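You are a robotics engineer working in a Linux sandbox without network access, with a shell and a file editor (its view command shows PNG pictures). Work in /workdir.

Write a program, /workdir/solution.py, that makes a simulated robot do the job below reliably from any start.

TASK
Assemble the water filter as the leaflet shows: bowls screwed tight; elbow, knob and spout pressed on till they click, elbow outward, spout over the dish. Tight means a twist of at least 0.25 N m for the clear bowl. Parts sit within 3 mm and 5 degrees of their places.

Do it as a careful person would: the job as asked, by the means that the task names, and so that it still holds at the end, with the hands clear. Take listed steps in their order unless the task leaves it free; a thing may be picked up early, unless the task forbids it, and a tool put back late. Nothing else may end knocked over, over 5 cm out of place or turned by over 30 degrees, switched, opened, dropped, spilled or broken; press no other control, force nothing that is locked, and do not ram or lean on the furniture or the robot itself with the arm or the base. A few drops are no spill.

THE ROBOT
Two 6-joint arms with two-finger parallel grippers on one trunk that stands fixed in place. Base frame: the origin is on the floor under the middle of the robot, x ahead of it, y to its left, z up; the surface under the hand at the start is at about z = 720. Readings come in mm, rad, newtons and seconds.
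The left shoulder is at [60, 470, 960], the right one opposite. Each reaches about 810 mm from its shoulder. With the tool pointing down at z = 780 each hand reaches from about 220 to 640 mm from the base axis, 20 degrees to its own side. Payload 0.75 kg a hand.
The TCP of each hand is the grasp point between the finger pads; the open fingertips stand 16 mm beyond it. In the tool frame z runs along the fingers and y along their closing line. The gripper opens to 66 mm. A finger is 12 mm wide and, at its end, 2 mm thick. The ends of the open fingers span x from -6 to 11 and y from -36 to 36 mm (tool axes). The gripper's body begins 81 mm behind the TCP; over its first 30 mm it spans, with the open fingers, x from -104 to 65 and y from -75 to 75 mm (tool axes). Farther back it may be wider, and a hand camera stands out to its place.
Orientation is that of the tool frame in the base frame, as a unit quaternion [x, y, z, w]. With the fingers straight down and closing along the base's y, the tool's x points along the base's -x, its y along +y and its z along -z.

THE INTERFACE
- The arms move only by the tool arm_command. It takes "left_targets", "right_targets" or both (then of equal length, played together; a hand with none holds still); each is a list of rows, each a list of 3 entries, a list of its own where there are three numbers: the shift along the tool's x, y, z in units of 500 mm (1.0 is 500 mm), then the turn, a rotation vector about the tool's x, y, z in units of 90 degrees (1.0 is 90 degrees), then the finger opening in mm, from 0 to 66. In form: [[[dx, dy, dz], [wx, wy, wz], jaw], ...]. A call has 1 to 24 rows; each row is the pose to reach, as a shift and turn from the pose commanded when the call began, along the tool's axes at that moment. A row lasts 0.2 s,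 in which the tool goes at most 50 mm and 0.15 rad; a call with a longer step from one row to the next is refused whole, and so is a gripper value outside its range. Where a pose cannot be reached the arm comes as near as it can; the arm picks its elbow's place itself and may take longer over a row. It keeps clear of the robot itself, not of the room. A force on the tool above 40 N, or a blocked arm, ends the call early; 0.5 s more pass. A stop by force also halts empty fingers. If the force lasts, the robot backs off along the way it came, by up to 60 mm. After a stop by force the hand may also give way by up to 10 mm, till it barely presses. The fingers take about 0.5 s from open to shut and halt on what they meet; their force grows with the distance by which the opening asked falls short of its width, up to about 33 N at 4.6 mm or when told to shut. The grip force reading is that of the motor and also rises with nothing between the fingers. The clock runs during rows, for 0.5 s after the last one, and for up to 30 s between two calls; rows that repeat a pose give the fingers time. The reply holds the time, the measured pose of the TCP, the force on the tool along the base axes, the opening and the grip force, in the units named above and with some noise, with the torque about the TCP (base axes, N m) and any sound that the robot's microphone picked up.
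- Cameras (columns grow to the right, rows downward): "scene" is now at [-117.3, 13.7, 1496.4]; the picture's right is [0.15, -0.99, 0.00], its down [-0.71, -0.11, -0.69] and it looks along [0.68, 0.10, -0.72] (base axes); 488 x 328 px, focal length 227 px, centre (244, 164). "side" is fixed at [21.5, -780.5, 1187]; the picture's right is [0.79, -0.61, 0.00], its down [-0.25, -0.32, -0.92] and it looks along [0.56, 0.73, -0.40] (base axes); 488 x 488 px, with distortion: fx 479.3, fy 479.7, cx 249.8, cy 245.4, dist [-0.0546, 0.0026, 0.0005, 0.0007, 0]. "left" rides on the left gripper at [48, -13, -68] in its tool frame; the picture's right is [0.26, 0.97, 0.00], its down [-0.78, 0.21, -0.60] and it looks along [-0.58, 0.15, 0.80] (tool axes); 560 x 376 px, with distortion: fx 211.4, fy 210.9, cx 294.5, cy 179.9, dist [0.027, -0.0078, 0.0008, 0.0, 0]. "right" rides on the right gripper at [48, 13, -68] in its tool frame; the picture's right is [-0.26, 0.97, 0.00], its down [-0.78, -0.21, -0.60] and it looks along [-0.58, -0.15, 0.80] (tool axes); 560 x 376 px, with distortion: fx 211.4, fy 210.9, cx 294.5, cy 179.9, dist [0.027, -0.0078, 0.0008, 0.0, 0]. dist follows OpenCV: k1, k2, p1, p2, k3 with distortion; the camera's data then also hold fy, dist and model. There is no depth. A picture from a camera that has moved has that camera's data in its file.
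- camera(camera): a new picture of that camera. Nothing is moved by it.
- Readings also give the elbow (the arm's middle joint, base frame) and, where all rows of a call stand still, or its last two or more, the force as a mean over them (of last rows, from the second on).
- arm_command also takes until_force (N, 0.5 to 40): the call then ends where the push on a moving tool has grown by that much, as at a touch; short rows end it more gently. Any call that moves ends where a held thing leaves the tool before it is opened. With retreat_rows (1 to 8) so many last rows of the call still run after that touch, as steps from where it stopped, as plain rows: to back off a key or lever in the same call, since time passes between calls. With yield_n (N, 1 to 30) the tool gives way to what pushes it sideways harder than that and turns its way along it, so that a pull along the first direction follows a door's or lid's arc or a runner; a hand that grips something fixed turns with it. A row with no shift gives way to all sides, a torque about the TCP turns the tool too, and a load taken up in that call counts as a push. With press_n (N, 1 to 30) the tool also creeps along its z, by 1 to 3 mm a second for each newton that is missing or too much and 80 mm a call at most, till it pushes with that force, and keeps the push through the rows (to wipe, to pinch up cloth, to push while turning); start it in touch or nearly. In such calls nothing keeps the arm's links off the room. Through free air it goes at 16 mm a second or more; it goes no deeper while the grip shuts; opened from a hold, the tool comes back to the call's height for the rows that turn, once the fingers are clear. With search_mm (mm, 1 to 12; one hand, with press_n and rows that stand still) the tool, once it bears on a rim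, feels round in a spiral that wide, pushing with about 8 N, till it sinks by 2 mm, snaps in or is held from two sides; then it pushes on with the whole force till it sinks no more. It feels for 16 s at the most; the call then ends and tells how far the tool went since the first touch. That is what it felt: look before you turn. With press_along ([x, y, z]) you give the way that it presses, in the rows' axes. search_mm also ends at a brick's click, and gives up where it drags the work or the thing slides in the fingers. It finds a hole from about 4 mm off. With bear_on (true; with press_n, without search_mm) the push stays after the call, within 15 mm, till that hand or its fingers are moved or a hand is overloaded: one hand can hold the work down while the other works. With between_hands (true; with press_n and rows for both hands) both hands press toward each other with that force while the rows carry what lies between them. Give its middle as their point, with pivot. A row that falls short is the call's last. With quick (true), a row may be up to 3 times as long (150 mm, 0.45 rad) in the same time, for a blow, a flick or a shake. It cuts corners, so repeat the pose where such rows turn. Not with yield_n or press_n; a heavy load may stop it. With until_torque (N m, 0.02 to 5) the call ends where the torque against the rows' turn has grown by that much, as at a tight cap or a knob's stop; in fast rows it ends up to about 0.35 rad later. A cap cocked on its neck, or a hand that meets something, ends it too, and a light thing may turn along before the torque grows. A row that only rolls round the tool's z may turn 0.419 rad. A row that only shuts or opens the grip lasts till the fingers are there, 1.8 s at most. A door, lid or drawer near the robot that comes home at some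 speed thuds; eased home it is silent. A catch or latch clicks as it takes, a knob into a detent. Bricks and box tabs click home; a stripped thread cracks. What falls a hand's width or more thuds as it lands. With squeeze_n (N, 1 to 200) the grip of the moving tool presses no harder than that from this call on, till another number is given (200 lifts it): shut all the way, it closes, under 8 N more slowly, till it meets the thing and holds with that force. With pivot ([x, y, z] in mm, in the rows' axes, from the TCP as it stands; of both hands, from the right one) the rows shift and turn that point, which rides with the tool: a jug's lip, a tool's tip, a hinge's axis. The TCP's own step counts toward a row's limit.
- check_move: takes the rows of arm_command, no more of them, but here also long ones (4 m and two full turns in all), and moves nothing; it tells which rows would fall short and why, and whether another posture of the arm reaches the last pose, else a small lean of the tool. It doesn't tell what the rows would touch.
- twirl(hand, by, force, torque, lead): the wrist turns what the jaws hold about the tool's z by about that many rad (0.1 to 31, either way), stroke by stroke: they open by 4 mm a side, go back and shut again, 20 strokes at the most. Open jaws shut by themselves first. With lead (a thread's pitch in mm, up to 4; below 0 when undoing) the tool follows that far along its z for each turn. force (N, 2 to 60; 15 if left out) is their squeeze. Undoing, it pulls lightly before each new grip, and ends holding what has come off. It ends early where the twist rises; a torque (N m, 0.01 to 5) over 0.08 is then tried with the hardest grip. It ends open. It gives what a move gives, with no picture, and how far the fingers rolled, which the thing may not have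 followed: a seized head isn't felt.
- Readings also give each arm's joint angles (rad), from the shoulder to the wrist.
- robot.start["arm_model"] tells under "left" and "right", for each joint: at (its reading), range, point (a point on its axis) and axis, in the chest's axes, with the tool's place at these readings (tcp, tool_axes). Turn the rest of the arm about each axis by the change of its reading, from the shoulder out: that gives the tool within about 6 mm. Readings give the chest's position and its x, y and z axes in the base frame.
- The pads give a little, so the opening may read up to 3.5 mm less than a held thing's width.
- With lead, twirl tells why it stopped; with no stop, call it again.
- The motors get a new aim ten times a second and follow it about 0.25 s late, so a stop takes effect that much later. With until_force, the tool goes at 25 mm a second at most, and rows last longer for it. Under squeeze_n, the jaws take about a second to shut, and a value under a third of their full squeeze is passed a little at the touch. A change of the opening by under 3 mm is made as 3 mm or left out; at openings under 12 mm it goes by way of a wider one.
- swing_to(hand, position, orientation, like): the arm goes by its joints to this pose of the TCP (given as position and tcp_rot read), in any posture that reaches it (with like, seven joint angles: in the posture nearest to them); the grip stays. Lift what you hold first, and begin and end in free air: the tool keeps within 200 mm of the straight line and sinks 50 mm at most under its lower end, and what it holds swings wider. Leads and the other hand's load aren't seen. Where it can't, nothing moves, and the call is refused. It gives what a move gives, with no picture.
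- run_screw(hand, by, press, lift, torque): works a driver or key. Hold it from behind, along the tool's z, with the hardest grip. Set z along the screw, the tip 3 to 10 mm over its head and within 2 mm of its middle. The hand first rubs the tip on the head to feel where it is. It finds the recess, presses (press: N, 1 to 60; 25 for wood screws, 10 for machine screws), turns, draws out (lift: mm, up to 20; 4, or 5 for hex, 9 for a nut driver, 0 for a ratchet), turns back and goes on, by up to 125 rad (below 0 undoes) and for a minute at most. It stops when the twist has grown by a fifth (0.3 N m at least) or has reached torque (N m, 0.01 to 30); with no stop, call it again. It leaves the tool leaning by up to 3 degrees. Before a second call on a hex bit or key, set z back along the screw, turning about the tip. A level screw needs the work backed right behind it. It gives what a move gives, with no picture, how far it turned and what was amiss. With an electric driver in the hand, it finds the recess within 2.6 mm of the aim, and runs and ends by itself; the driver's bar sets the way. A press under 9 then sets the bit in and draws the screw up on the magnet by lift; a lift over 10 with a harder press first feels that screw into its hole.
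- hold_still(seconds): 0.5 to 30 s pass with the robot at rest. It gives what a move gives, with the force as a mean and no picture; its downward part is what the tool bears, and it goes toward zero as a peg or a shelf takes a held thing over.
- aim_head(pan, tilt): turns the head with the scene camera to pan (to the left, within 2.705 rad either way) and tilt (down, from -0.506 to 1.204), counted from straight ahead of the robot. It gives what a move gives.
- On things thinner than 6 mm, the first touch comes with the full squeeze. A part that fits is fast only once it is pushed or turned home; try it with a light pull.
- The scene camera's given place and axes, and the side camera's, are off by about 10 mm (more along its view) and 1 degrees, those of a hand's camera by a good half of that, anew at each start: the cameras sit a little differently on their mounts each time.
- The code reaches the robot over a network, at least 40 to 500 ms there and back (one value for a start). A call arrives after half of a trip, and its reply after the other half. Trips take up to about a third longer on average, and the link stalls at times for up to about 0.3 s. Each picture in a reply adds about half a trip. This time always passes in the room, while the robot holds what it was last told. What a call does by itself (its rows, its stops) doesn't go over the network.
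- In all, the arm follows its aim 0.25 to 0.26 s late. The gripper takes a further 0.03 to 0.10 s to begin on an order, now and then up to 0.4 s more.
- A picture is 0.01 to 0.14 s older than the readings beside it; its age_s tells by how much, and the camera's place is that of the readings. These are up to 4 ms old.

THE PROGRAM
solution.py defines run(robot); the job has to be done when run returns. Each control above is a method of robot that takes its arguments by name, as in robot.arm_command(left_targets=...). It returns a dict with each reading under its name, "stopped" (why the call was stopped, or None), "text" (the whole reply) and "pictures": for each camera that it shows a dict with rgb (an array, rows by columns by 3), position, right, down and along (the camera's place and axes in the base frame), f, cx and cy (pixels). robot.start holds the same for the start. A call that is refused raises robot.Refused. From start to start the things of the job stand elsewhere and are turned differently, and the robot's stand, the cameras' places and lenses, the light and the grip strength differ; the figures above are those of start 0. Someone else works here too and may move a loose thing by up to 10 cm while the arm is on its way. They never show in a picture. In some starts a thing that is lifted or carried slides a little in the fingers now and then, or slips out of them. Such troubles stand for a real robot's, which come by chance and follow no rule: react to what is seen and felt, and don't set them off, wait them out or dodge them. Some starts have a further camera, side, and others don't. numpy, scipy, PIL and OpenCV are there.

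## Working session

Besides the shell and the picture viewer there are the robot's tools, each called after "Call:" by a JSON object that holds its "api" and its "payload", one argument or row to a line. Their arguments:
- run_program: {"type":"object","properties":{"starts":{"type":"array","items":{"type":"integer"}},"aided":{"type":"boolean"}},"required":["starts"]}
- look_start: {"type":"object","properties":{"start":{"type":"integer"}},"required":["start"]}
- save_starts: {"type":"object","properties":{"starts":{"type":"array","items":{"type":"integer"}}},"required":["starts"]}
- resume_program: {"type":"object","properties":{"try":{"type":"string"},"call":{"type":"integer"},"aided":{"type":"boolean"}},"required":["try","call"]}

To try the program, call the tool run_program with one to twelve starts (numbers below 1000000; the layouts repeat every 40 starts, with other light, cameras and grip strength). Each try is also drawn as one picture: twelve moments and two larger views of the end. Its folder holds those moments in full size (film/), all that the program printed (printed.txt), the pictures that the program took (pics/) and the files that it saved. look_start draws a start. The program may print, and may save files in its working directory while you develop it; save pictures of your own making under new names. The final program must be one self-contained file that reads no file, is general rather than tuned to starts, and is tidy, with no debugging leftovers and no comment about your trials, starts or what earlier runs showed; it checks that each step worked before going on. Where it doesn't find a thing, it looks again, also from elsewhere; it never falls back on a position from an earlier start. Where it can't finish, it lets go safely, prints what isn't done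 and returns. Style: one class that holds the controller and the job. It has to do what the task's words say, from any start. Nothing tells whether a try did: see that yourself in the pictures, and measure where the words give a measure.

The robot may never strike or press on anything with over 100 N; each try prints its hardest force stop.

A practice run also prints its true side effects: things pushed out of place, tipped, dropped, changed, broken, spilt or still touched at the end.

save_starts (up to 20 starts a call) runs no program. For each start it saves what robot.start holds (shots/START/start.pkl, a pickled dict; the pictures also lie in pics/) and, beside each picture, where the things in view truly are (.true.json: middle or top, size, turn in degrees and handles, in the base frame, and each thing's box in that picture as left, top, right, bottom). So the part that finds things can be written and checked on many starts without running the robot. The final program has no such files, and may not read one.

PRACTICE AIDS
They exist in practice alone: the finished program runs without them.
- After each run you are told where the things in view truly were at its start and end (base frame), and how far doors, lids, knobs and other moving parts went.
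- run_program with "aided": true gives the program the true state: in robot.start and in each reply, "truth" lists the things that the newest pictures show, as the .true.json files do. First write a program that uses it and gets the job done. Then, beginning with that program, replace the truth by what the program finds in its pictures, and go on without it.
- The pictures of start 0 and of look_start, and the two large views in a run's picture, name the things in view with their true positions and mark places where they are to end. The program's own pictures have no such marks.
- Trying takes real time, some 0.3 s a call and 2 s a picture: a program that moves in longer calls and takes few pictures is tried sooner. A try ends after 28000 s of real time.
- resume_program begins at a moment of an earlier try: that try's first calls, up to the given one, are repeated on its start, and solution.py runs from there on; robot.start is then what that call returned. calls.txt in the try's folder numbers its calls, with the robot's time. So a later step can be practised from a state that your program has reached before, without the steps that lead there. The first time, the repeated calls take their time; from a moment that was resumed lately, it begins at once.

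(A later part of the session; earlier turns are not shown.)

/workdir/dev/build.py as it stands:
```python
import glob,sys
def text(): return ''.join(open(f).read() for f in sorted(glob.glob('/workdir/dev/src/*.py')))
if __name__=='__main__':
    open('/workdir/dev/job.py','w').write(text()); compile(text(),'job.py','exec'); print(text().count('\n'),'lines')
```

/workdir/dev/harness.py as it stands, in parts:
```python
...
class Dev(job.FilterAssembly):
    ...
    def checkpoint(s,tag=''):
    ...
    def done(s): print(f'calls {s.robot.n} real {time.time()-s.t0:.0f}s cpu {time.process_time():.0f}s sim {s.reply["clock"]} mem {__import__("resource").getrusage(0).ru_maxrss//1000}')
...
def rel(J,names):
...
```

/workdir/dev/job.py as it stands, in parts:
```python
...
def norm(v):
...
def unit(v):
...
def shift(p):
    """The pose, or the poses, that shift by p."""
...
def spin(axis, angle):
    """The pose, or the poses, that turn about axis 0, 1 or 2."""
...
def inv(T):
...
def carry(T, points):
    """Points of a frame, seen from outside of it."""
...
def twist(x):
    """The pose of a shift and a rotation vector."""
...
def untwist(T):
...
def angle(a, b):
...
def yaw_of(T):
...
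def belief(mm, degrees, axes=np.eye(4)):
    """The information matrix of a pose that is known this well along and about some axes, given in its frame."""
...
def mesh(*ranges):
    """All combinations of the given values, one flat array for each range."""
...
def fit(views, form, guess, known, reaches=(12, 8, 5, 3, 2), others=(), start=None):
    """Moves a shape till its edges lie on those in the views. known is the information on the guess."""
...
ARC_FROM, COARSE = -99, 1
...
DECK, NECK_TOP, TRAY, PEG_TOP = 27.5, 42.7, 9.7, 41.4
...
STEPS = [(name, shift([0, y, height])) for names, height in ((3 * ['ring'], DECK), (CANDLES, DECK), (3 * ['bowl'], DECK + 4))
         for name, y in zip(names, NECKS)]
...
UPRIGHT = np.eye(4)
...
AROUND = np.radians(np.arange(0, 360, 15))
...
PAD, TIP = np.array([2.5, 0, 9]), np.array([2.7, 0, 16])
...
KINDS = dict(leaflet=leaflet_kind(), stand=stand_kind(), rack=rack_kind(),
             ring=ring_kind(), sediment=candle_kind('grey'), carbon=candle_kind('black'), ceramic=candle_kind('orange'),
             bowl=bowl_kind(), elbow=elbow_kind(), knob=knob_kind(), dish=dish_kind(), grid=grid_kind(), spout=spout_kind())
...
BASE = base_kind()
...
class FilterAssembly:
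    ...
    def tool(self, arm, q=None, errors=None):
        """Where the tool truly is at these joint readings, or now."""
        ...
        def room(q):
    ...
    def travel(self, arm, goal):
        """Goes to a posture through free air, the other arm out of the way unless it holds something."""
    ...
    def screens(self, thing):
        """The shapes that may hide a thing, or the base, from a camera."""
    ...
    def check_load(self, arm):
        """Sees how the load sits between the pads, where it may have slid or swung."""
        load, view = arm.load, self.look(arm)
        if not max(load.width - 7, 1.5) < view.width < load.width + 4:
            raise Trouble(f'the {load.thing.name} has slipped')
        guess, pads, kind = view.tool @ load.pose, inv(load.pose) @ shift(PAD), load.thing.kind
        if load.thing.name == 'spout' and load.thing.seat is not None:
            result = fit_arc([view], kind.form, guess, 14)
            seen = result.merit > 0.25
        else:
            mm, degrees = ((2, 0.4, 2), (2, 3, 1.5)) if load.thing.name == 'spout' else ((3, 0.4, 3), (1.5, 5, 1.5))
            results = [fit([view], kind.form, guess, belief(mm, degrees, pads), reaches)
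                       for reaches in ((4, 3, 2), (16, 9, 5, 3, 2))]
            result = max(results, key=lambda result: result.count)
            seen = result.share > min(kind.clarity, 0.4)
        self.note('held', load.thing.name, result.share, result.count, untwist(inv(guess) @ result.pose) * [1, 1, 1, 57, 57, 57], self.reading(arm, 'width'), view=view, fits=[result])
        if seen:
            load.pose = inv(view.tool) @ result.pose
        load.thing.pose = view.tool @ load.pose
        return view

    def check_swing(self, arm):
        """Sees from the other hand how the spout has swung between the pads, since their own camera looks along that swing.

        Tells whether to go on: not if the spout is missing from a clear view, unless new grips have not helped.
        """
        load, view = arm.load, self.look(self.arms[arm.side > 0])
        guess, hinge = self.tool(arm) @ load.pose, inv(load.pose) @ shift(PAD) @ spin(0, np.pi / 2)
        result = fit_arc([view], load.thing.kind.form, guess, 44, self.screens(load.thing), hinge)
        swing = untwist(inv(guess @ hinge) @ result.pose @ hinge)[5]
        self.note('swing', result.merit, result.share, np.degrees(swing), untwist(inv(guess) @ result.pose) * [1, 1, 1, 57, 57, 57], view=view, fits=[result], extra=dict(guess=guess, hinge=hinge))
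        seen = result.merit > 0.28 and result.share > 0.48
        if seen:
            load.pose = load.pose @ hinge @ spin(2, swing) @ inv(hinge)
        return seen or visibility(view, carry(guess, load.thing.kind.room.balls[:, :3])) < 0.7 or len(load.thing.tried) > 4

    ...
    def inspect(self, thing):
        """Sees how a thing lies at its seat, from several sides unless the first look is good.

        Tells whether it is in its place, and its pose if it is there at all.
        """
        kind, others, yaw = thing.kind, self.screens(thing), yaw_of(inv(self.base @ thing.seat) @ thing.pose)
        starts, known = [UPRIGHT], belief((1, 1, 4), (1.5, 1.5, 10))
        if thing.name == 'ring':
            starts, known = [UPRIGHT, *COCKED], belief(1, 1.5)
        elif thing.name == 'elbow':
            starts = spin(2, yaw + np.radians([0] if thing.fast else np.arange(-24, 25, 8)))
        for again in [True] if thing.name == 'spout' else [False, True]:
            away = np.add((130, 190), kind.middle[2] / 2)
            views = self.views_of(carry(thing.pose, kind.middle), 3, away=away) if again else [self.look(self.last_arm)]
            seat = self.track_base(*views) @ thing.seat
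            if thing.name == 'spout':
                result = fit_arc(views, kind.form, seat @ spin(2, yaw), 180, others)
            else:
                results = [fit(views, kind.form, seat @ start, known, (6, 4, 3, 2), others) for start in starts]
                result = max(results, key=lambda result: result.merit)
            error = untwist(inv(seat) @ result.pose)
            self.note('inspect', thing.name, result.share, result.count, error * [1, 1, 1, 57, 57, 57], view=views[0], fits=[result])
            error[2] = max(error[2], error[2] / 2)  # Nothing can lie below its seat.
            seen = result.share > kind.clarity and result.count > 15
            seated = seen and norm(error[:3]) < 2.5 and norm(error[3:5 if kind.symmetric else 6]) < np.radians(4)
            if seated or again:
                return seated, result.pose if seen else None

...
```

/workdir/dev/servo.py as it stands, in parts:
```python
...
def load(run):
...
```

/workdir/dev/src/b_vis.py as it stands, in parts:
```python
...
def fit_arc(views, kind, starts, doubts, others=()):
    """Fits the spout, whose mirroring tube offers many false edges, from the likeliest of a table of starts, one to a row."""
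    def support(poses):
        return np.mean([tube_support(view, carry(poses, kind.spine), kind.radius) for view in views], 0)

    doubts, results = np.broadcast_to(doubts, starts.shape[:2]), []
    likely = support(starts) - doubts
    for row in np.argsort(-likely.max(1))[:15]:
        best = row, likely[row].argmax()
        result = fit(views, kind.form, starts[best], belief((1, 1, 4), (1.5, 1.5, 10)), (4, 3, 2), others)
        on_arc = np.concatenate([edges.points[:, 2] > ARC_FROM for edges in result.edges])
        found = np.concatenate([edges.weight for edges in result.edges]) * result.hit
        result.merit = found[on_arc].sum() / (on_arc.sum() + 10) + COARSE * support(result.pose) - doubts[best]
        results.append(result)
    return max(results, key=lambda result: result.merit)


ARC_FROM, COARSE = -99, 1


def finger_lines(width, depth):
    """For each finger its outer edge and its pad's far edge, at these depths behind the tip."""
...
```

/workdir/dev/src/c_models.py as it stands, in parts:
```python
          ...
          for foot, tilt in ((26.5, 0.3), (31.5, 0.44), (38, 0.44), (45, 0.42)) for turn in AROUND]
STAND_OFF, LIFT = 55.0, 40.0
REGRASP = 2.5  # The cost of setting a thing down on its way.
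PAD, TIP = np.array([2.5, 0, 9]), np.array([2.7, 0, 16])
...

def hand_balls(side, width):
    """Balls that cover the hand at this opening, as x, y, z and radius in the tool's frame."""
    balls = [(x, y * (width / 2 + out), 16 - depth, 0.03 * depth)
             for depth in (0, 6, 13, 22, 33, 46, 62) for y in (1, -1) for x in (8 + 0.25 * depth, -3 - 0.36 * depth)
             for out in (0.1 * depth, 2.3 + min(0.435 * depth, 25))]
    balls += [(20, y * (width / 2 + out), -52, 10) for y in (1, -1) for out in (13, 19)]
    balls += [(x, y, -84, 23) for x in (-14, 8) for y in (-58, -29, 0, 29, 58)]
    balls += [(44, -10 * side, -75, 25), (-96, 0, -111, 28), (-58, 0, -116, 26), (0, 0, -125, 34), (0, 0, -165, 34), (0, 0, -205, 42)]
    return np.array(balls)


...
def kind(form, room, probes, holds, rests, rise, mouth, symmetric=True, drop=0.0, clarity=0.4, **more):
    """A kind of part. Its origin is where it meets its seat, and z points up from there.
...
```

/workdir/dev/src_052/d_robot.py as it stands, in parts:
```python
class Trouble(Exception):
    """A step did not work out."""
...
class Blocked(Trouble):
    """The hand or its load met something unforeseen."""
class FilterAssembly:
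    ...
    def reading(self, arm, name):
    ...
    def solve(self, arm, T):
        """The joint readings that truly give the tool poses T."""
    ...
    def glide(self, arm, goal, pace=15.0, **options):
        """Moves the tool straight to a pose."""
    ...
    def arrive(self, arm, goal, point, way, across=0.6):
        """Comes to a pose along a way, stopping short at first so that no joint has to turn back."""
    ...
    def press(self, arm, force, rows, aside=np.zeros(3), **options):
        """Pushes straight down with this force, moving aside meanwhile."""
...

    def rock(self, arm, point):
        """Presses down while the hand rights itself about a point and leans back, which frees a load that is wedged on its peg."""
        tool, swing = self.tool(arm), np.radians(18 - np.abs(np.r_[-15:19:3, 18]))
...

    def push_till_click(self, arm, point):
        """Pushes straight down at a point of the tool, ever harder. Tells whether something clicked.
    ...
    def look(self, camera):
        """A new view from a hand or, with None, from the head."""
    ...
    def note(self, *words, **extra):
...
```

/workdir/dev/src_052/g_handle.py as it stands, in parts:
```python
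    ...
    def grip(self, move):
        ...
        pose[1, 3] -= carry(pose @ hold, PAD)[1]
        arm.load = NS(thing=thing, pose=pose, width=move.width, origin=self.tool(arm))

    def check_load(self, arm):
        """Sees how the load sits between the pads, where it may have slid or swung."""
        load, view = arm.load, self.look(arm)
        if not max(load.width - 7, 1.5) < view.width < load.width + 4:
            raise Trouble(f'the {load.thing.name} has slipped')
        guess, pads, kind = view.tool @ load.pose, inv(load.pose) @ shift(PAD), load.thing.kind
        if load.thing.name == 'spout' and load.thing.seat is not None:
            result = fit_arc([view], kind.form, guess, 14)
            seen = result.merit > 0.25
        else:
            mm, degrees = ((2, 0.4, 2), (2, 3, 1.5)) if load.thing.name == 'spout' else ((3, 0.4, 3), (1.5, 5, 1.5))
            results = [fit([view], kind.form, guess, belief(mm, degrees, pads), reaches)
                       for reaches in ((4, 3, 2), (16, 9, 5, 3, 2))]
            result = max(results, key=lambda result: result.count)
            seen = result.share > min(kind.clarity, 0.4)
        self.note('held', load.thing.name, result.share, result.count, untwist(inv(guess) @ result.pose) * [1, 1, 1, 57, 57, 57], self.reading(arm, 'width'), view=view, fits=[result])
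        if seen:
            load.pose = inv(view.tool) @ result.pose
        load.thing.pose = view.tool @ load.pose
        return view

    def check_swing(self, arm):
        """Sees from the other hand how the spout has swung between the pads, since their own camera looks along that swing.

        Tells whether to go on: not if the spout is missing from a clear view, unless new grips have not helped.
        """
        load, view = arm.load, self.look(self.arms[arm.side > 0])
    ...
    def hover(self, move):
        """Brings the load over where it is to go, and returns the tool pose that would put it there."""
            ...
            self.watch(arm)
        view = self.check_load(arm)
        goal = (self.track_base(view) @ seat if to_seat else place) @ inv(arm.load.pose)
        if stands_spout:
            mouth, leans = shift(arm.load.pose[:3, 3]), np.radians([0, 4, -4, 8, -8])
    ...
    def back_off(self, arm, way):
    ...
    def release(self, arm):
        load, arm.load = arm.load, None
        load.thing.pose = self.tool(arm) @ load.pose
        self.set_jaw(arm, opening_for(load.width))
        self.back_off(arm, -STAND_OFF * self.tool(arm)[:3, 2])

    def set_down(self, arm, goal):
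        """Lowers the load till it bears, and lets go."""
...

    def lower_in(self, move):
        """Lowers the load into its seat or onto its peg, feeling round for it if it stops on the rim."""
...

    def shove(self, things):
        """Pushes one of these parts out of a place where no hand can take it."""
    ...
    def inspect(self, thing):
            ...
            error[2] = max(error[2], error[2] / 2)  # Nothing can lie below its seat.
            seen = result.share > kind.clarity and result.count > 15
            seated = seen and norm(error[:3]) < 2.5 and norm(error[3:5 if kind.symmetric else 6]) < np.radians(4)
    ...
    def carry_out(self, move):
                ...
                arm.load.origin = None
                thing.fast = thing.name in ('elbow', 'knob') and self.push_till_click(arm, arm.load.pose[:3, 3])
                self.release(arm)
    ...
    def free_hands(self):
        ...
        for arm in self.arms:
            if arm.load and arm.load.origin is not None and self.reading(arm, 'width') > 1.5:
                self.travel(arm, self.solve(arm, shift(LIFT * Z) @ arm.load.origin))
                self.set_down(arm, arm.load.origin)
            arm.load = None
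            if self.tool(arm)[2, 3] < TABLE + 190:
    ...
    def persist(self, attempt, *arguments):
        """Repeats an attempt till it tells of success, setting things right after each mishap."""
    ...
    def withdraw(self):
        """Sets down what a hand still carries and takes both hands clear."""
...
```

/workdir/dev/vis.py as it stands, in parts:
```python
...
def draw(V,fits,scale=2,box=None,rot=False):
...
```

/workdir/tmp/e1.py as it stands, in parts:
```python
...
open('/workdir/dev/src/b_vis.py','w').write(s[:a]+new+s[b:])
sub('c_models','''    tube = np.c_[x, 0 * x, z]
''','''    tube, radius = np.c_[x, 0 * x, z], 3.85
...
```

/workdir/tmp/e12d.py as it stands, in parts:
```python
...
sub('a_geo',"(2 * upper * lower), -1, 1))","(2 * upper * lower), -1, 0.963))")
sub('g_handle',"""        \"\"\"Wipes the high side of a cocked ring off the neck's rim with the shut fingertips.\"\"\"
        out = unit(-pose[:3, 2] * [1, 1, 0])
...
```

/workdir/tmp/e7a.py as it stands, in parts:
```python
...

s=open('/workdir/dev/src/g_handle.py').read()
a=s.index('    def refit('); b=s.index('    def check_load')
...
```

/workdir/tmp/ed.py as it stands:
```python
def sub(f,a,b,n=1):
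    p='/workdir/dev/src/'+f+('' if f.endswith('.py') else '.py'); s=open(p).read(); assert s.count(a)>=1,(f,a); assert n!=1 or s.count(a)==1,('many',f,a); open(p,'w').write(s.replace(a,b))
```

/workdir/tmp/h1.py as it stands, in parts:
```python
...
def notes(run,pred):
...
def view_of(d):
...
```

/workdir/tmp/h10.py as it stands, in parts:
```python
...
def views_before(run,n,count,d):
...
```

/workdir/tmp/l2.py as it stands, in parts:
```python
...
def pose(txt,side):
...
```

```bash
cd /workdir/tmp && cat > e2.py <<'E'
from ed import sub
sub('b_vis','''edges.points[:, 2] > ARC_FROM for''','''edges.points[:, 2] > 131 for''')
sub('b_vis','''+ COARSE * support(result.pose) - doubts[best]''','''+ support(result.pose) - doubts[best]''')
sub('b_vis','''ARC_FROM, COARSE = -99, 1


''','')
sub('c_models','''STAND_OFF, LIFT = 55.0, 40.0
''','''LEANS = np.array([UPRIGHT] + [shift((9 + 25 * tilt) * Z) @ spin(2, turn) @ spin(1, tilt) @ spin(2, -turn) @ shift(-9 * Z)
                              for tilt in (0.08, 0.16, 0.24) for turn in AROUND])  # How the spout may lean on its peg.
STAND_OFF, LIFT = 55.0, 40.0
''')
sub('g_handle','''            result = fit_arc([view], kind.form, guess, 14)
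            seen = result.merit > 0.25
''','''            yaws = np.radians(np.arange(-14, 15, 2))[:, None]
            result = fit_arc([view], kind, guess @ spin(2, yaws), 0.5 * np.abs(yaws))
            seen = result.merit > 0.5
''')
sub('g_handle','''            result = max(results, key=lambda result: result.count)
            seen = result.share > min(kind.clarity, 0.4)
''','''            result = max(results, key=lambda result: result.count)
            if load.thing.name == 'elbow':
                result = fit([view], kind.form, result.pose, belief(mm, degrees, pads), (4, 3, 2))
            seen = result.share > min(kind.clarity, 0.4)
''')
sub('g_handle','''        result = fit_arc([view], load.thing.kind.form, guess, 44, self.screens(load.thing), hinge)
''','''        swings, (yaws, slides) = np.radians(np.arange(-44, 45, 2))[:, None], mesh(np.radians(np.arange(-15, 16, 3)), range(-10, 11, 2))
        starts = guess @ hinge @ spin(2, swings) @ inv(hinge) @ spin(2, yaws) @ shift(np.outer(slides, Z))
        doubts = 0.2 * np.abs(swings) + 0.15 * np.abs(yaws) + np.abs(slides) / 300
        result = fit_arc([view], load.thing.kind, starts, doubts, self.screens(load.thing))
''')
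sub('g_handle','''        seen = result.merit > 0.28 and result.share > 0.48
''','''        seen = result.merit > 0.65
''')
sub('g_handle','''                result = fit_arc(views, kind.form, seat @ spin(2, yaw), 180, others)
''','''                starts = seat @ LEANS @ spin(2, np.radians(np.arange(0, 360, 2)))[:, None]
                result = fit_arc(views, kind, starts, 0.15 * angle(LEANS[:, :3, 2], Z), others)
''')
E
python3 e2.py && cd .. && python3 dev/build.py && cat > tmp/h15.py <<'E'
import sys; sys.path.insert(0,'/workdir/tmp')
from h10 import *
K=KINDS['spout']
for p in sorted(glob.glob('/workdir/runs/0[45][829]_*/notes.pkl')):
    run=p.split('/')[-2]
    for d in notes(run,lambda d:d['words'][:2]==('inspect','spout')):
        t=[t for t in d['truth'] if 'spout' in t['name']]
        if not t or (run[-3:]=='265' and d['n']>850): continue
        t=t[0]
        try: V=views_before(run,d['n'],3,d)
        except Exception as e: continue
        oth=[(KINDS[n].form,p) for n,p in d['things'] if p is not None and n not in('ring','spout')]+[(BASE.form,d['base'])]
        seat=d['fit']@inv(twist(d['words'][4]/[1,1,1,57,57,57])); starts=seat@job.LEANS@spin(2,np.radians(np.arange(0,360,2)))[:,None]
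        def show(P,sh): return f"{sh:.2f} y{(np.degrees(yaw_of(inv(seat)@P))-t['yaw']-90+np.degrees(yaw_of(d['base']))+np.degrees(yaw_of(STEPS[-1][1]))+90+90+18.86)%180-90:5.1f} t{np.degrees(angle(P[:3,2],Z)):2.0f} e{norm(carry(P,[35.3,0,79.5])-t['centre']):3.0f}"
        t0=time.time(); r=job.fit_arc(V,K,starts,0.15*angle(job.LEANS[:,:3,2],Z),oth)
        print(run[:3],run[-3:],d['n'],f"T{t['tilt']:2}",'|',show(d['fit'],d['words'][2]),'|',show(r.pose,r.share),f'm{r.merit:.2f} {time.time()-t0:.1f}s',flush=True)
E
python3 tmp/h15.py
```

```text
2019 lines
048 221 795 T 0 | 0.65 y  0.9 t 1 e  1 | 0.63 y  0.9 t 1 e  1 m1.09 0.6s
048 221 822 T 0 | 0.64 y  2.8 t 0 e  0 | 0.64 y  2.8 t 0 e  1 m1.14 0.6s
048 227 759 T 0 | 0.61 y -0.4 t 0 e  3 | 0.63 y  1.4 t 1 e  4 m1.08 0.6s
048 227 786 T 0 | 0.67 y  2.2 t 1 e  4 | 0.66 y  2.1 t 1 e  4 m1.12 0.6s
048 228 910 T 0 | 0.63 y -1.4 t 0 e  5 | 0.61 y -1.5 t 0 e  5 m1.14 0.6s
048 228 937 T 0 | 0.61 y  0.0 t 0 e  6 | 0.62 y  2.0 t 1 e  6 m1.21 0.6s
048 230 833 T100 | 0.31 y 23.9 t 0 e 80 | 0.36 y-39.4 t 9 e 61 m0.60 0.6s
048 231 762 T 0 | 0.67 y -1.8 t 0 e  4 | 0.65 y -1.5 t 0 e  3 m1.24 0.6s
048 231 785 T 0 | 0.71 y  1.9 t 1 e  3 | 0.72 y  2.1 t 1 e  3 m1.18 0.6s
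048 232 818 T 0 | 0.64 y  1.4 t 1 e  3 | 0.64 y  0.8 t 1 e  4 m1.14 0.6s
048 232 847 T 0 | 0.63 y  1.4 t 1 e  3 | 0.65 y  1.6 t 1 e  3 m1.18 0.6s
048 234 885 T 0 | 0.60 y -2.5 t 1 e  3 | 0.59 y -0.9 t 1 e  1 m1.14 0.6s
048 234 915 T 0 | 0.70 y  1.1 t 1 e  2 | 0.68 y  1.7 t 1 e  2 m1.07 0.6s
048 238 831 T 0 | 0.70 y  0.7 t 0 e  2 | 0.70 y  0.7 t 0 e  2 m1.35 0.6s
048 238 855 T 0 | 0.65 y  1.7 t 0 e  3 | 0.65 y  1.5 t 0 e  3 m1.21 0.6s
049 210 125 T 0 | 0.66 y  0.4 t 0 e 10 | 0.67 y  1.3 t 0 e 12 m0.98 0.6s
049 210 153 T 0 | 0.65 y  2.0 t 1 e 10 | 0.65 y  2.0 t 1 e 10 m1.12 0.6s
049 230 347 T 0 | 0.68 y -1.0 t 1 e  6 | 0.70 y  0.3 t 0 e  7 m1.24 0.6s
049 230 375 T 0 | 0.64 y  1.4 t 1 e  8 | 0.61 y  1.5 t 1 e  7 m1.11 0.6s
049 233 359 T 0 | 0.62 y  3.7 t 0 e  3 | 0.59 y  2.2 t 0 e  3 m1.02 0.6s
049 233 387 T 0 | 0.66 y  2.0 t 1 e  4 | 0.67 y  2.5 t 1 e  4 m1.13 0.6s
049 241 153 T 0 | 0.68 y  0.6 t 2 e  4 | 0.69 y -1.4 t 1 e  4 m1.15 0.6s
049 241 186 T 0 | 0.63 y  1.3 t 1 e  2 | 0.67 y  1.4 t 1 e  2 m1.14 0.6s
049 242 158 T 0 | 0.62 y -1.1 t 0 e  8 | 0.64 y  2.5 t 0 e  8 m1.27 0.6s
049 242 185 T 0 | 0.59 y  1.4 t 1 e  7 | 0.59 y  2.8 t 1 e  8 m1.12 0.6s
049 244 130 T 0 | 0.67 y  1.2 t 1 e  9 | 0.68 y  1.2 t 1 e  9 m1.07 0.6s
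049 244 156 T 0 | 0.61 y  1.8 t 1 e  9 | 0.62 y  1.9 t 1 e  9 m1.14 0.6s
049 246 131 T 0 | 0.62 y -0.0 t 0 e  8 | 0.61 y -0.4 t 1 e  8 m1.13 0.6s
049 246 159 T 0 | 0.64 y  2.8 t 1 e  7 | 0.63 y  2.5 t 1 e  7 m1.07 0.6s
049 247 170 T 0 | 0.66 y -1.1 t 1 e  0 | 0.69 y -0.6 t 0 e  2 m1.09 0.6s
049 247 200 T 0 | 0.67 y  1.5 t 1 e  2 | 0.67 y  1.5 t 1 e  2 m1.16 0.6s
049 249 266 T 0 | 0.70 y  0.9 t 0 e  4 | 0.69 y -1.8 t 1 e  4 m1.19 0.6s
049 249 292 T 0 | 0.71 y  1.8 t 1 e  6 | 0.70 y  1.4 t 1 e  6 m1.24 0.6s
049 258 147 T 0 | 0.62 y  1.5 t 1 e  3 | 0.62 y  1.5 t 1 e  3 m1.12 0.6s
049 258 175 T 0 | 0.64 y -0.9 t 0 e  4 | 0.62 y  1.8 t 0 e  3 m0.99 0.6s
052 260 848 T 0 | 0.54 y -0.3 t 0 e  2 | 0.57 y -1.1 t 0 e  2 m1.09 0.6s
052 260 880 T 0 | 0.62 y  1.0 t 1 e  2 | 0.61 y  1.2 t 1 e  2 m1.04 0.6s
052 261 830 T 0 | 0.71 y -0.5 t 1 e  3 | 0.69 y -0.5 t 1 e  3 m1.37 0.6s
052 261 851 T 0 | 0.62 y  3.4 t 0 e  3 | 0.62 y  5.1 t 0 e  3 m1.09 0.6s
052 261 873 T 0 | 0.72 y  4.3 t 0 e  1 | 0.71 y  2.7 t 0 e  2 m1.23 0.6s
052 261 922 T 8 | 0.47 y -0.7 t 2 e  7 | 0.68 y  1.9 t 9 e  2 m1.33 0.6s
052 261 951 T 8 | 0.55 y  1.4 t 3 e  5 | 0.60 y -0.7 t 6 e  2 m1.21 0.6s
052 261 979 T 8 | 0.55 y  1.6 t 2 e  7 | 0.62 y -0.1 t 8 e  3 m1.26 0.6s
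052 261 1009 T 0 | 0.67 y  1.6 t 1 e  3 | 0.67 y  1.6 t 1 e  3 m1.24 0.6s
052 261 1038 T 0 | 0.59 y  1.4 t 1 e  2 | 0.60 y  1.7 t 1 e  1 m1.22 0.6s
052 262 871 T 0 | 0.61 y  0.9 t 0 e  4 | 0.60 y -1.2 t 1 e  5 m0.91 0.6s
052 262 898 T 0 | 0.67 y  1.1 t 0 e  5 | 0.69 y  0.8 t 0 e  5 m1.05 0.6s
052 263 985 T 0 | 0.57 y -0.0 t 1 e  1 | 0.60 y  0.8 t 1 e  1 m1.01 0.6s
052 263 1013 T 0 | 0.63 y  0.1 t 0 e  3 | 0.62 y  1.4 t 1 e  2 m1.07 0.6s
052 264 853 T 0 | 0.61 y -0.4 t 1 e  6 | 0.61 y -0.4 t 1 e  6 m1.08 0.6s
052 264 880 T 0 | 0.64 y  1.4 t 0 e  7 | 0.63 y  1.3 t 0 e  7 m1.07 0.6s
052 265 795 T14 | 0.40 y-57.1 t 1 e 29 | 0.61 y -2.5 t14 e  8 m1.00 0.6s
052 265 811 T14 | 0.37 y-55.5 t 1 e 27 | 0.59 y -2.3 t15 e  8 m0.93 0.6s
052 265 827 T14 | 0.39 y-52.9 t 1 e 26 | 0.63 y -3.4 t14 e  8 m0.98 0.6s
052 265 845 T14 | 0.39 y-56.2 t 0 e 28 | 0.60 y -3.8 t14 e  7 m1.02 0.6s
052 266 943 T 0 | 0.63 y -0.7 t 1 e  5 | 0.61 y  0.3 t 0 e  4 m1.02 0.6s
052 266 974 T 0 | 0.64 y -0.1 t 1 e  3 | 0.62 y  1.8 t 1 e  5 m1.07 0.6s
052 269 1004 T 0 | 0.67 y  2.0 t 0 e  9 | 0.66 y  1.9 t 0 e  9 m1.24 0.6s
052 269 1027 T 0 | 0.65 y  1.8 t 1 e 10 | 0.64 y  2.0 t 1 e 10 m1.08 0.6s
052 270 925 T 0 | 0.67 y -0.8 t 1 e  8 | 0.67 y -0.1 t 1 e  8 m1.17 0.7s
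052 270 949 T 0 | 0.68 y  1.6 t 1 e  7 | 0.68 y  1.5 t 1 e  7 m1.16 0.6s
```

```bash
cd /workdir && cat > tmp/l7.py <<'E'
import glob,re,sys,collections,numpy as np
C=dict(ring=.4,bowl=.27,spout=.36); S=collections.defaultdict(list)
for f in sorted(glob.glob('runs/04[68]_*/log.txt')+glob.glob('runs/05[2]_*/log.txt')+glob.glob('runs/039_*/log.txt')):
    L=open(f).read().split('\n'); moved=False
    for i,l in enumerate(L):
        w=l.split()
        if len(w)<2: continue
        if w[1]=='move': moved=True
        if w[1]=='held' and moved:
            moved=False; S[w[2]].append(float(w[3]))
            if float(w[3])<=C.get(w[2],.4): print(f[5:-8],l[:110],'||',' / '.join(x[5:60] for x in L[i+1:i+6] if 'held' in x or 'trouble' in x))
for k,v in S.items(): print(k,len(v),np.percentile(v,[2,10,50]).round(2))
E
python3 tmp/l7.py
```

```text
039_start156 #954 held spout 0.05 5 [-0.05 -0.33 -0.53 -0.09 0.08 -0.01] [21.3] || trouble stopped in row 1 (right hand): the held thing l
046_start218 #865 held spout 0.29 40 [0.87 1.64 -0.68 1.87 -0.65 -0.49] [8.3] || held spout 0.39 51 [2.53 -1.58 0.95 -1.32 -1.85 0.04] [
048_start238 #377 held bowl 0.08 17 [9.7 2.13 -0.42 1.93 -8.1 0.08] [50.0] || held bowl 0.14 31 [10.0 1.26 -3.4 1.35 -8.7 0.06] [50.0 / trouble the arm cannot go there
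052_start273 #240 held carbon 0.22 29 [17.9 1.20 -8.7 1.08 -10.0 -0.11] [36.5] || trouble the load has slipped out of the fingers
ring 120 [0.48 0.57 0.73]
sediment 38 [0.62 0.86 0.92]
carbon 42 [0.55 0.75 0.93]
ceramic 41 [0.78 0.83 0.9 ]
bowl 143 [0.32 0.48 0.58]
elbow 107 [0.66 0.72 0.89]
knob 40 [0.72 0.82 0.93]
dish 36 [0.82 0.84 0.93]
grid 36 [0.79 0.84 0.97]
spout 65 [0.32 0.55 0.67]
```

```bash
cd /workdir && cat tmp/h1.py; cat > tmp/h16.py <<'E'
import sys; sys.path.insert(0,'/workdir/tmp')
from h1 import *
ims=[]
for run,n in(('052_start273',240),('048_start238',377)):
    for d in notes(run,lambda d:d['words'][0]=='held' and d['n']==n):
        K=KINDS[d['words'][1]]; v=view_of(d); guess=d['fit']@inv(twist(d['words'][4]/[1,1,1,57,57,57])); pads=inv(guess)@v.tool@shift(PAD)
        P=d['fit']
        for k in range(4):
            r=fit([v],K.form,P,belief((3,.4,3),(1.5,5,1.5),pads),(16,9,5,3,2)); P=r.pose; print(run,k,r.share,r.count,(untwist(inv(guess@pads)@P@pads)*[1,1,1,57,57,57]).round(1))
        r2=fit([v],K.form,guess,belief((10,.4,10),(1.5,20,1.5),pads),(30,22,16,9,5,3,2)); print('wide',r2.share,r2.count,(untwist(inv(guess@pads)@r2.pose@pads)*[1,1,1,57,57,57]).round(1))
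        ims.append(cv2.resize(draw(v,[r2],2)[::-1,::-1],None,fx=.6,fy=.6,interpolation=3))
cv2.imwrite('/workdir/tmp/s.png',np.hstack(ims)[...,::-1])
E
python3 tmp/h16.py
```

```text
import sys,pickle,glob; sys.path.insert(0,'/workdir/dev')
from show import *
import job
def notes(run,pred):
    with open(f'/workdir/runs/{run}/notes.pkl','rb') as f:
        while True:
            try: d=pickle.load(f)
            except EOFError: return
            if pred(d): yield d
def view_of(d):
    pic=dict(d['cam'],rgb=cv2.imdecode(d['png'],1)); v=make_view(pic,d['table']); v.pose=d['pose']; v.tool=d['tool']; v.width=d['width']; mask_fingers(v,d['mount'],d['width']); return v
if __name__=='__main__':
    out=[]
    for p in sorted(glob.glob('/workdir/runs/0[34][9016]_*/notes.pkl')):
        run=p.split('/')[-2]
        for d in notes(run,lambda d:d['words'][:2]==('held','spout')): d['run']=run; out.append(d)
    pickle.dump(out,open('/workdir/tmp/held.pkl','wb')); print(len(out),[(d['run'][-4:],d['n'],round(d['width'])) for d in out])
052_start273 0 0.2631578947368421 35 [-12.4  -0.2   7.2  -0.9 -13.9  -0.5]
052_start273 1 0.25735294117647056 35 [-14.6  -0.3   9.8  -1.1 -16.9  -0.7]
052_start273 2 0.2536231884057971 35 [-15.7  -0.4  11.5  -1.6 -17.3  -1.1]
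052_start273 3 0.2517985611510791 35 [-16.   -0.4  12.5  -1.6 -16.6  -1.1]
wide 0.9384615384615385 61 [-12.4   0.1  24.3   0.3  12.5   0.2]
048_start238 0 0.1036036036036036 23 [-1.6  0.2 -0.6 -0.3 10.5 -0.4]
048_start238 1 0.1036036036036036 23 [-1.6  0.2 -0.6 -0.3 10.6 -0.5]
048_start238 2 0.1036036036036036 23 [-1.7  0.2 -0.6 -0.3 10.5 -0.5]
048_start238 3 0.1036036036036036 23 [-1.7  0.3 -0.5 -0.3 10.5 -0.5]
wide 0.33181818181818185 73 [-0.4  0.   0.4 -1.1 21.6 -1.3]
```

View /workdir/tmp/s.png

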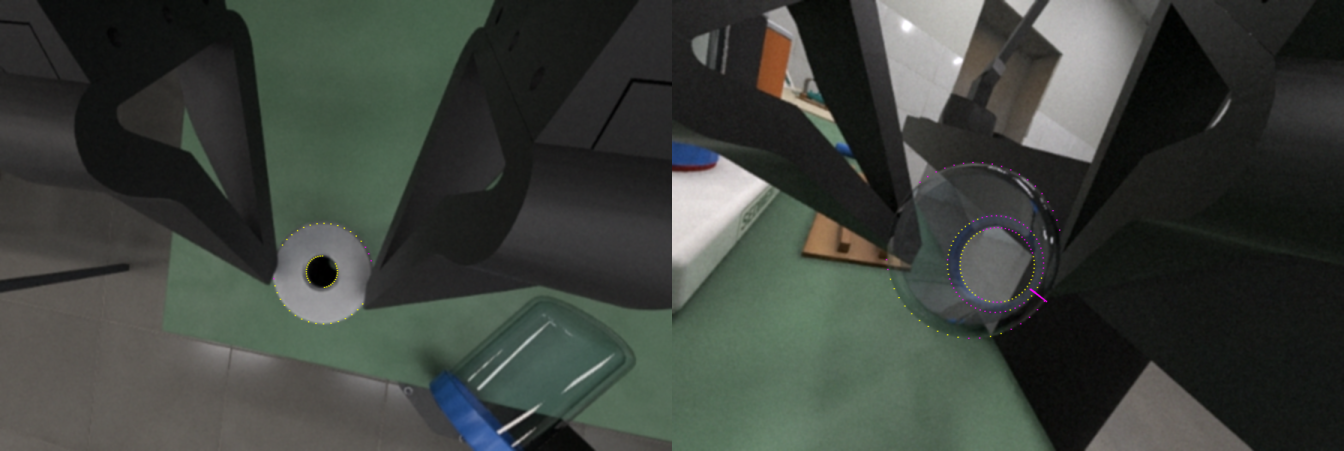

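```bash
cd /workdir/tmp && cat > e3.py <<'E'
from ed import sub
s=open('/workdir/dev/src/g_handle.py').read()
a=s.index("    def check_load(self, arm):"); b=s.index("    def check_swing(")
s=s[:a]+'''    def check_load(self, arm):
        """Sees how the load sits between the pads, where it may have slid or swung."""
        load, view = arm.load, self.look(arm)
        if not max(load.width - 7, 1.5) < view.width < load.width + 4:
            raise Trouble(f'the {load.thing.name} has slipped')
        guess, pads, kind = view.tool @ load.pose, inv(load.pose) @ shift(PAD), load.thing.kind
        if load.thing.name == 'spout' and load.thing.seat is not None:
            yaws = np.radians(np.arange(-14, 15, 2))[:, None]
            result = fit_arc([view], kind, guess @ spin(2, yaws), 0.5 * np.abs(yaws))
            load.seen = result.merit > 0.5
        else:
            known = belief((2, 0.4, 2), (2, 3, 1.5), pads) if load.thing.name == 'spout' else belief((3, 0.4, 3), (1.5, 5, 1.5), pads)
            results = [fit([view], kind.form, guess, known, reaches) for reaches in ((4, 3, 2), (16, 9, 5, 3, 2))]
            result, enough = max(results, key=lambda result: result.count), min(kind.clarity, 0.4)
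            if result.share < enough and load.thing.name not in ('spout', 'ring'):
                result = fit([view], kind.form, guess, belief((10, 0.4, 10), (1.5, 20, 1.5), pads), (30, 22, 16, 9, 5, 3, 2))
            elif load.thing.name == 'elbow':
                result = fit([view], kind.form, result.pose, known, (4, 3, 2))
            load.seen = result.share > enough
        self.note('held', load.thing.name, result.share, result.count, untwist(inv(guess) @ result.pose) * [1, 1, 1, 57, 57, 57], self.reading(arm, 'width'), view=view, fits=[result])
        if load.seen:
            load.pose = inv(view.tool) @ result.pose
        load.thing.pose = view.tool @ load.pose
        return view

'''+s[b:]
a=s.index("    def lower_in(self, move):"); b=s.index("    def shove(self")
s=s[:a]+'''    def feel_peg(self, arm, goal):
        """Sets the spout's rim on top of its peg, which tells how far it is from the camera. Returns the goal, set right."""
        load, seat, aside = arm.load, goal @ arm.load.pose, unit(goal[:3, 1] * [1, 1, 0])
        aside *= np.copysign(6.5, aside @ self.base[:3, :3] @ (X - Y))
        self.arrive(arm, shift(aside + 22 * Z) @ goal, load.pose[:3, 3], -Z, 1.2)
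        self.press(arm, 3, 9)
        tool = self.tool(arm)
        sight, error = unit((tool @ (load.pose - arm.mount))[:3, 3]), PEG_TOP - DECK - (tool @ load.pose - seat)[2, 3]
        self.note('felt', error, sight, (tool @ load.pose - seat)[:3, 3] - aside, self.reading(arm, 'wrist_force'))
        if error < 11:
            way = 16 * sight[2] * sight + Z
            load.pose, error = inv(tool) @ shift(error * way / way[2]) @ tool @ load.pose, 0
        self.back_off(arm, (9 + error) * Z)
        return seat @ inv(load.pose)

    def lower_in(self, move):
        """Lowers the load into its seat or onto its peg, feeling round for it if it stops on the rim."""
        arm, kind, spout = move.arm, move.thing.kind, move.thing.name == 'spout'
        entered = kind.drop + max(kind.mouth / 2, 4)

        def offset():
            self.note('lowered', move.thing.name, untwist(inv(seat) @ self.tool(arm) @ arm.load.pose) * [1, 1, 1, 57, 57, 57], self.reading(arm, 'wrist_force'), self.reply['stopped'])
            return (self.tool(arm) @ arm.load.pose - seat)[:3, 3]

        for _ in range(3):
            goal = self.hover(move)
            seat = goal @ arm.load.pose
            if spout:
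                goal = self.feel_peg(arm, goal)
            self.arrive(arm, shift((kind.mouth + (4 if spout else 7)) * Z) @ goal, arm.load.pose[:3, 3], -Z)
            self.glide(arm, shift((kind.mouth - 3) * Z - offset()) @ self.tool(arm), 4)
            self.press(arm, 4, 9 if spout else 6)
            for _ in range(1 + spout):
                if entered - 2 * spout < offset()[2] < kind.mouth + 14:
                    self.press(arm, 4, 7, search_mm=4)
            upright = not spout or self.check_swing(arm) and (self.tool(arm) @ arm.load.pose)[2, 2] > 0.97
            if upright and offset()[2] < entered and norm(offset()[:2]) < 10:
                return
            self.back_off(arm, (kind.rise - offset()[2]) * Z)
        raise Blocked(f'the {move.thing.name} does not go into its seat')

'''+s[b:]
open('/workdir/dev/src/g_handle.py','w').write(s)
s=open('/workdir/dev/src/d_robot.py').read()
a=s.index("    def rock(self"); b=s.index("    def push_till_click")
open('/workdir/dev/src/d_robot.py','w').write(s[:a]+s[b:])
sub('g_handle',"arm.load = NS(thing=thing, pose=pose, width=move.width, origin=self.tool(arm))",
 "arm.load = NS(thing=thing, pose=pose, width=move.width, origin=self.tool(arm), floor=bottom(thing.kind.room, thing.pose))")
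sub('c_models','''def hand_balls(side''','''def bottom(room, pose):
    """The height of a thing's lowest point."""
    return (carry(pose, room.balls[:, :3])[:, 2] - room.balls[:, 3]).min()


def hand_balls(side''')
sub('g_handle','''        self.check_load(arm)
        if move.stopover is not None:
''','''        between_pads = carry(inv(arm.load.pose), PAD)
        self.check_load(arm)
        if len(thing.tried) < 4 and not (arm.load.seen and norm(carry(arm.load.pose, between_pads) - PAD) < 12):
            raise Trouble(f'the {thing.name} has slid in the fingers')
        if move.stopover is not None:
''')
sub('g_handle',"thing.fast = thing.name in ('elbow', 'knob') and self.push_till_click(arm, arm.load.pose[:3, 3])",
"""if thing.name == 'knob' or thing.name == 'elbow' and move.width < 25:
                    thing.fast = self.push_till_click(arm, arm.load.pose[:3, 3])""")
sub('g_handle','''            if arm.load and arm.load.origin is not None and self.reading(arm, 'width') > 1.5:
                self.travel(arm, self.solve(arm, shift(LIFT * Z) @ arm.load.origin))
                self.set_down(arm, arm.load.origin)
''','''            load = arm.load
            if load and load.origin is not None and self.reading(arm, 'width') > 1.5:
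                goal = shift(max(load.floor - bottom(load.thing.kind.room, load.origin @ load.pose), 0) * Z) @ load.origin
                self.travel(arm, self.solve(arm, shift(LIFT * Z) @ goal))
                self.set_down(arm, goal)
''')
sub('g_handle',"seen = result.share > kind.clarity and result.count > 15","seen = result.merit > 0.78 if thing.name == 'spout' else result.share > kind.clarity and result.count > 15")
E
python3 e3.py && cd .. && python3 dev/build.py && cat > solution.py <<'E'
import sys; sys.path.insert(0,'/workdir/dev')
from harness import *
@guarded
def run(robot):
    J=Dev(robot)
    try:
        J.persist(J.prepare); J.checkpoint('surveyed'); J.persist(J.fit_part,*STEPS[-1]); J.note('truth',rel(J,['spout']))
    except Trouble as e: print('GAVE UP',e)
    finally: J.done()
    J.withdraw()
E
cp solution.py tmp/spout_stub.py; df -h /workdir | tail -1; du -sh runs
```

```text
2039 lines
/dev/vda        252G  6.4G   75G   8% /
4.7G	runs
```

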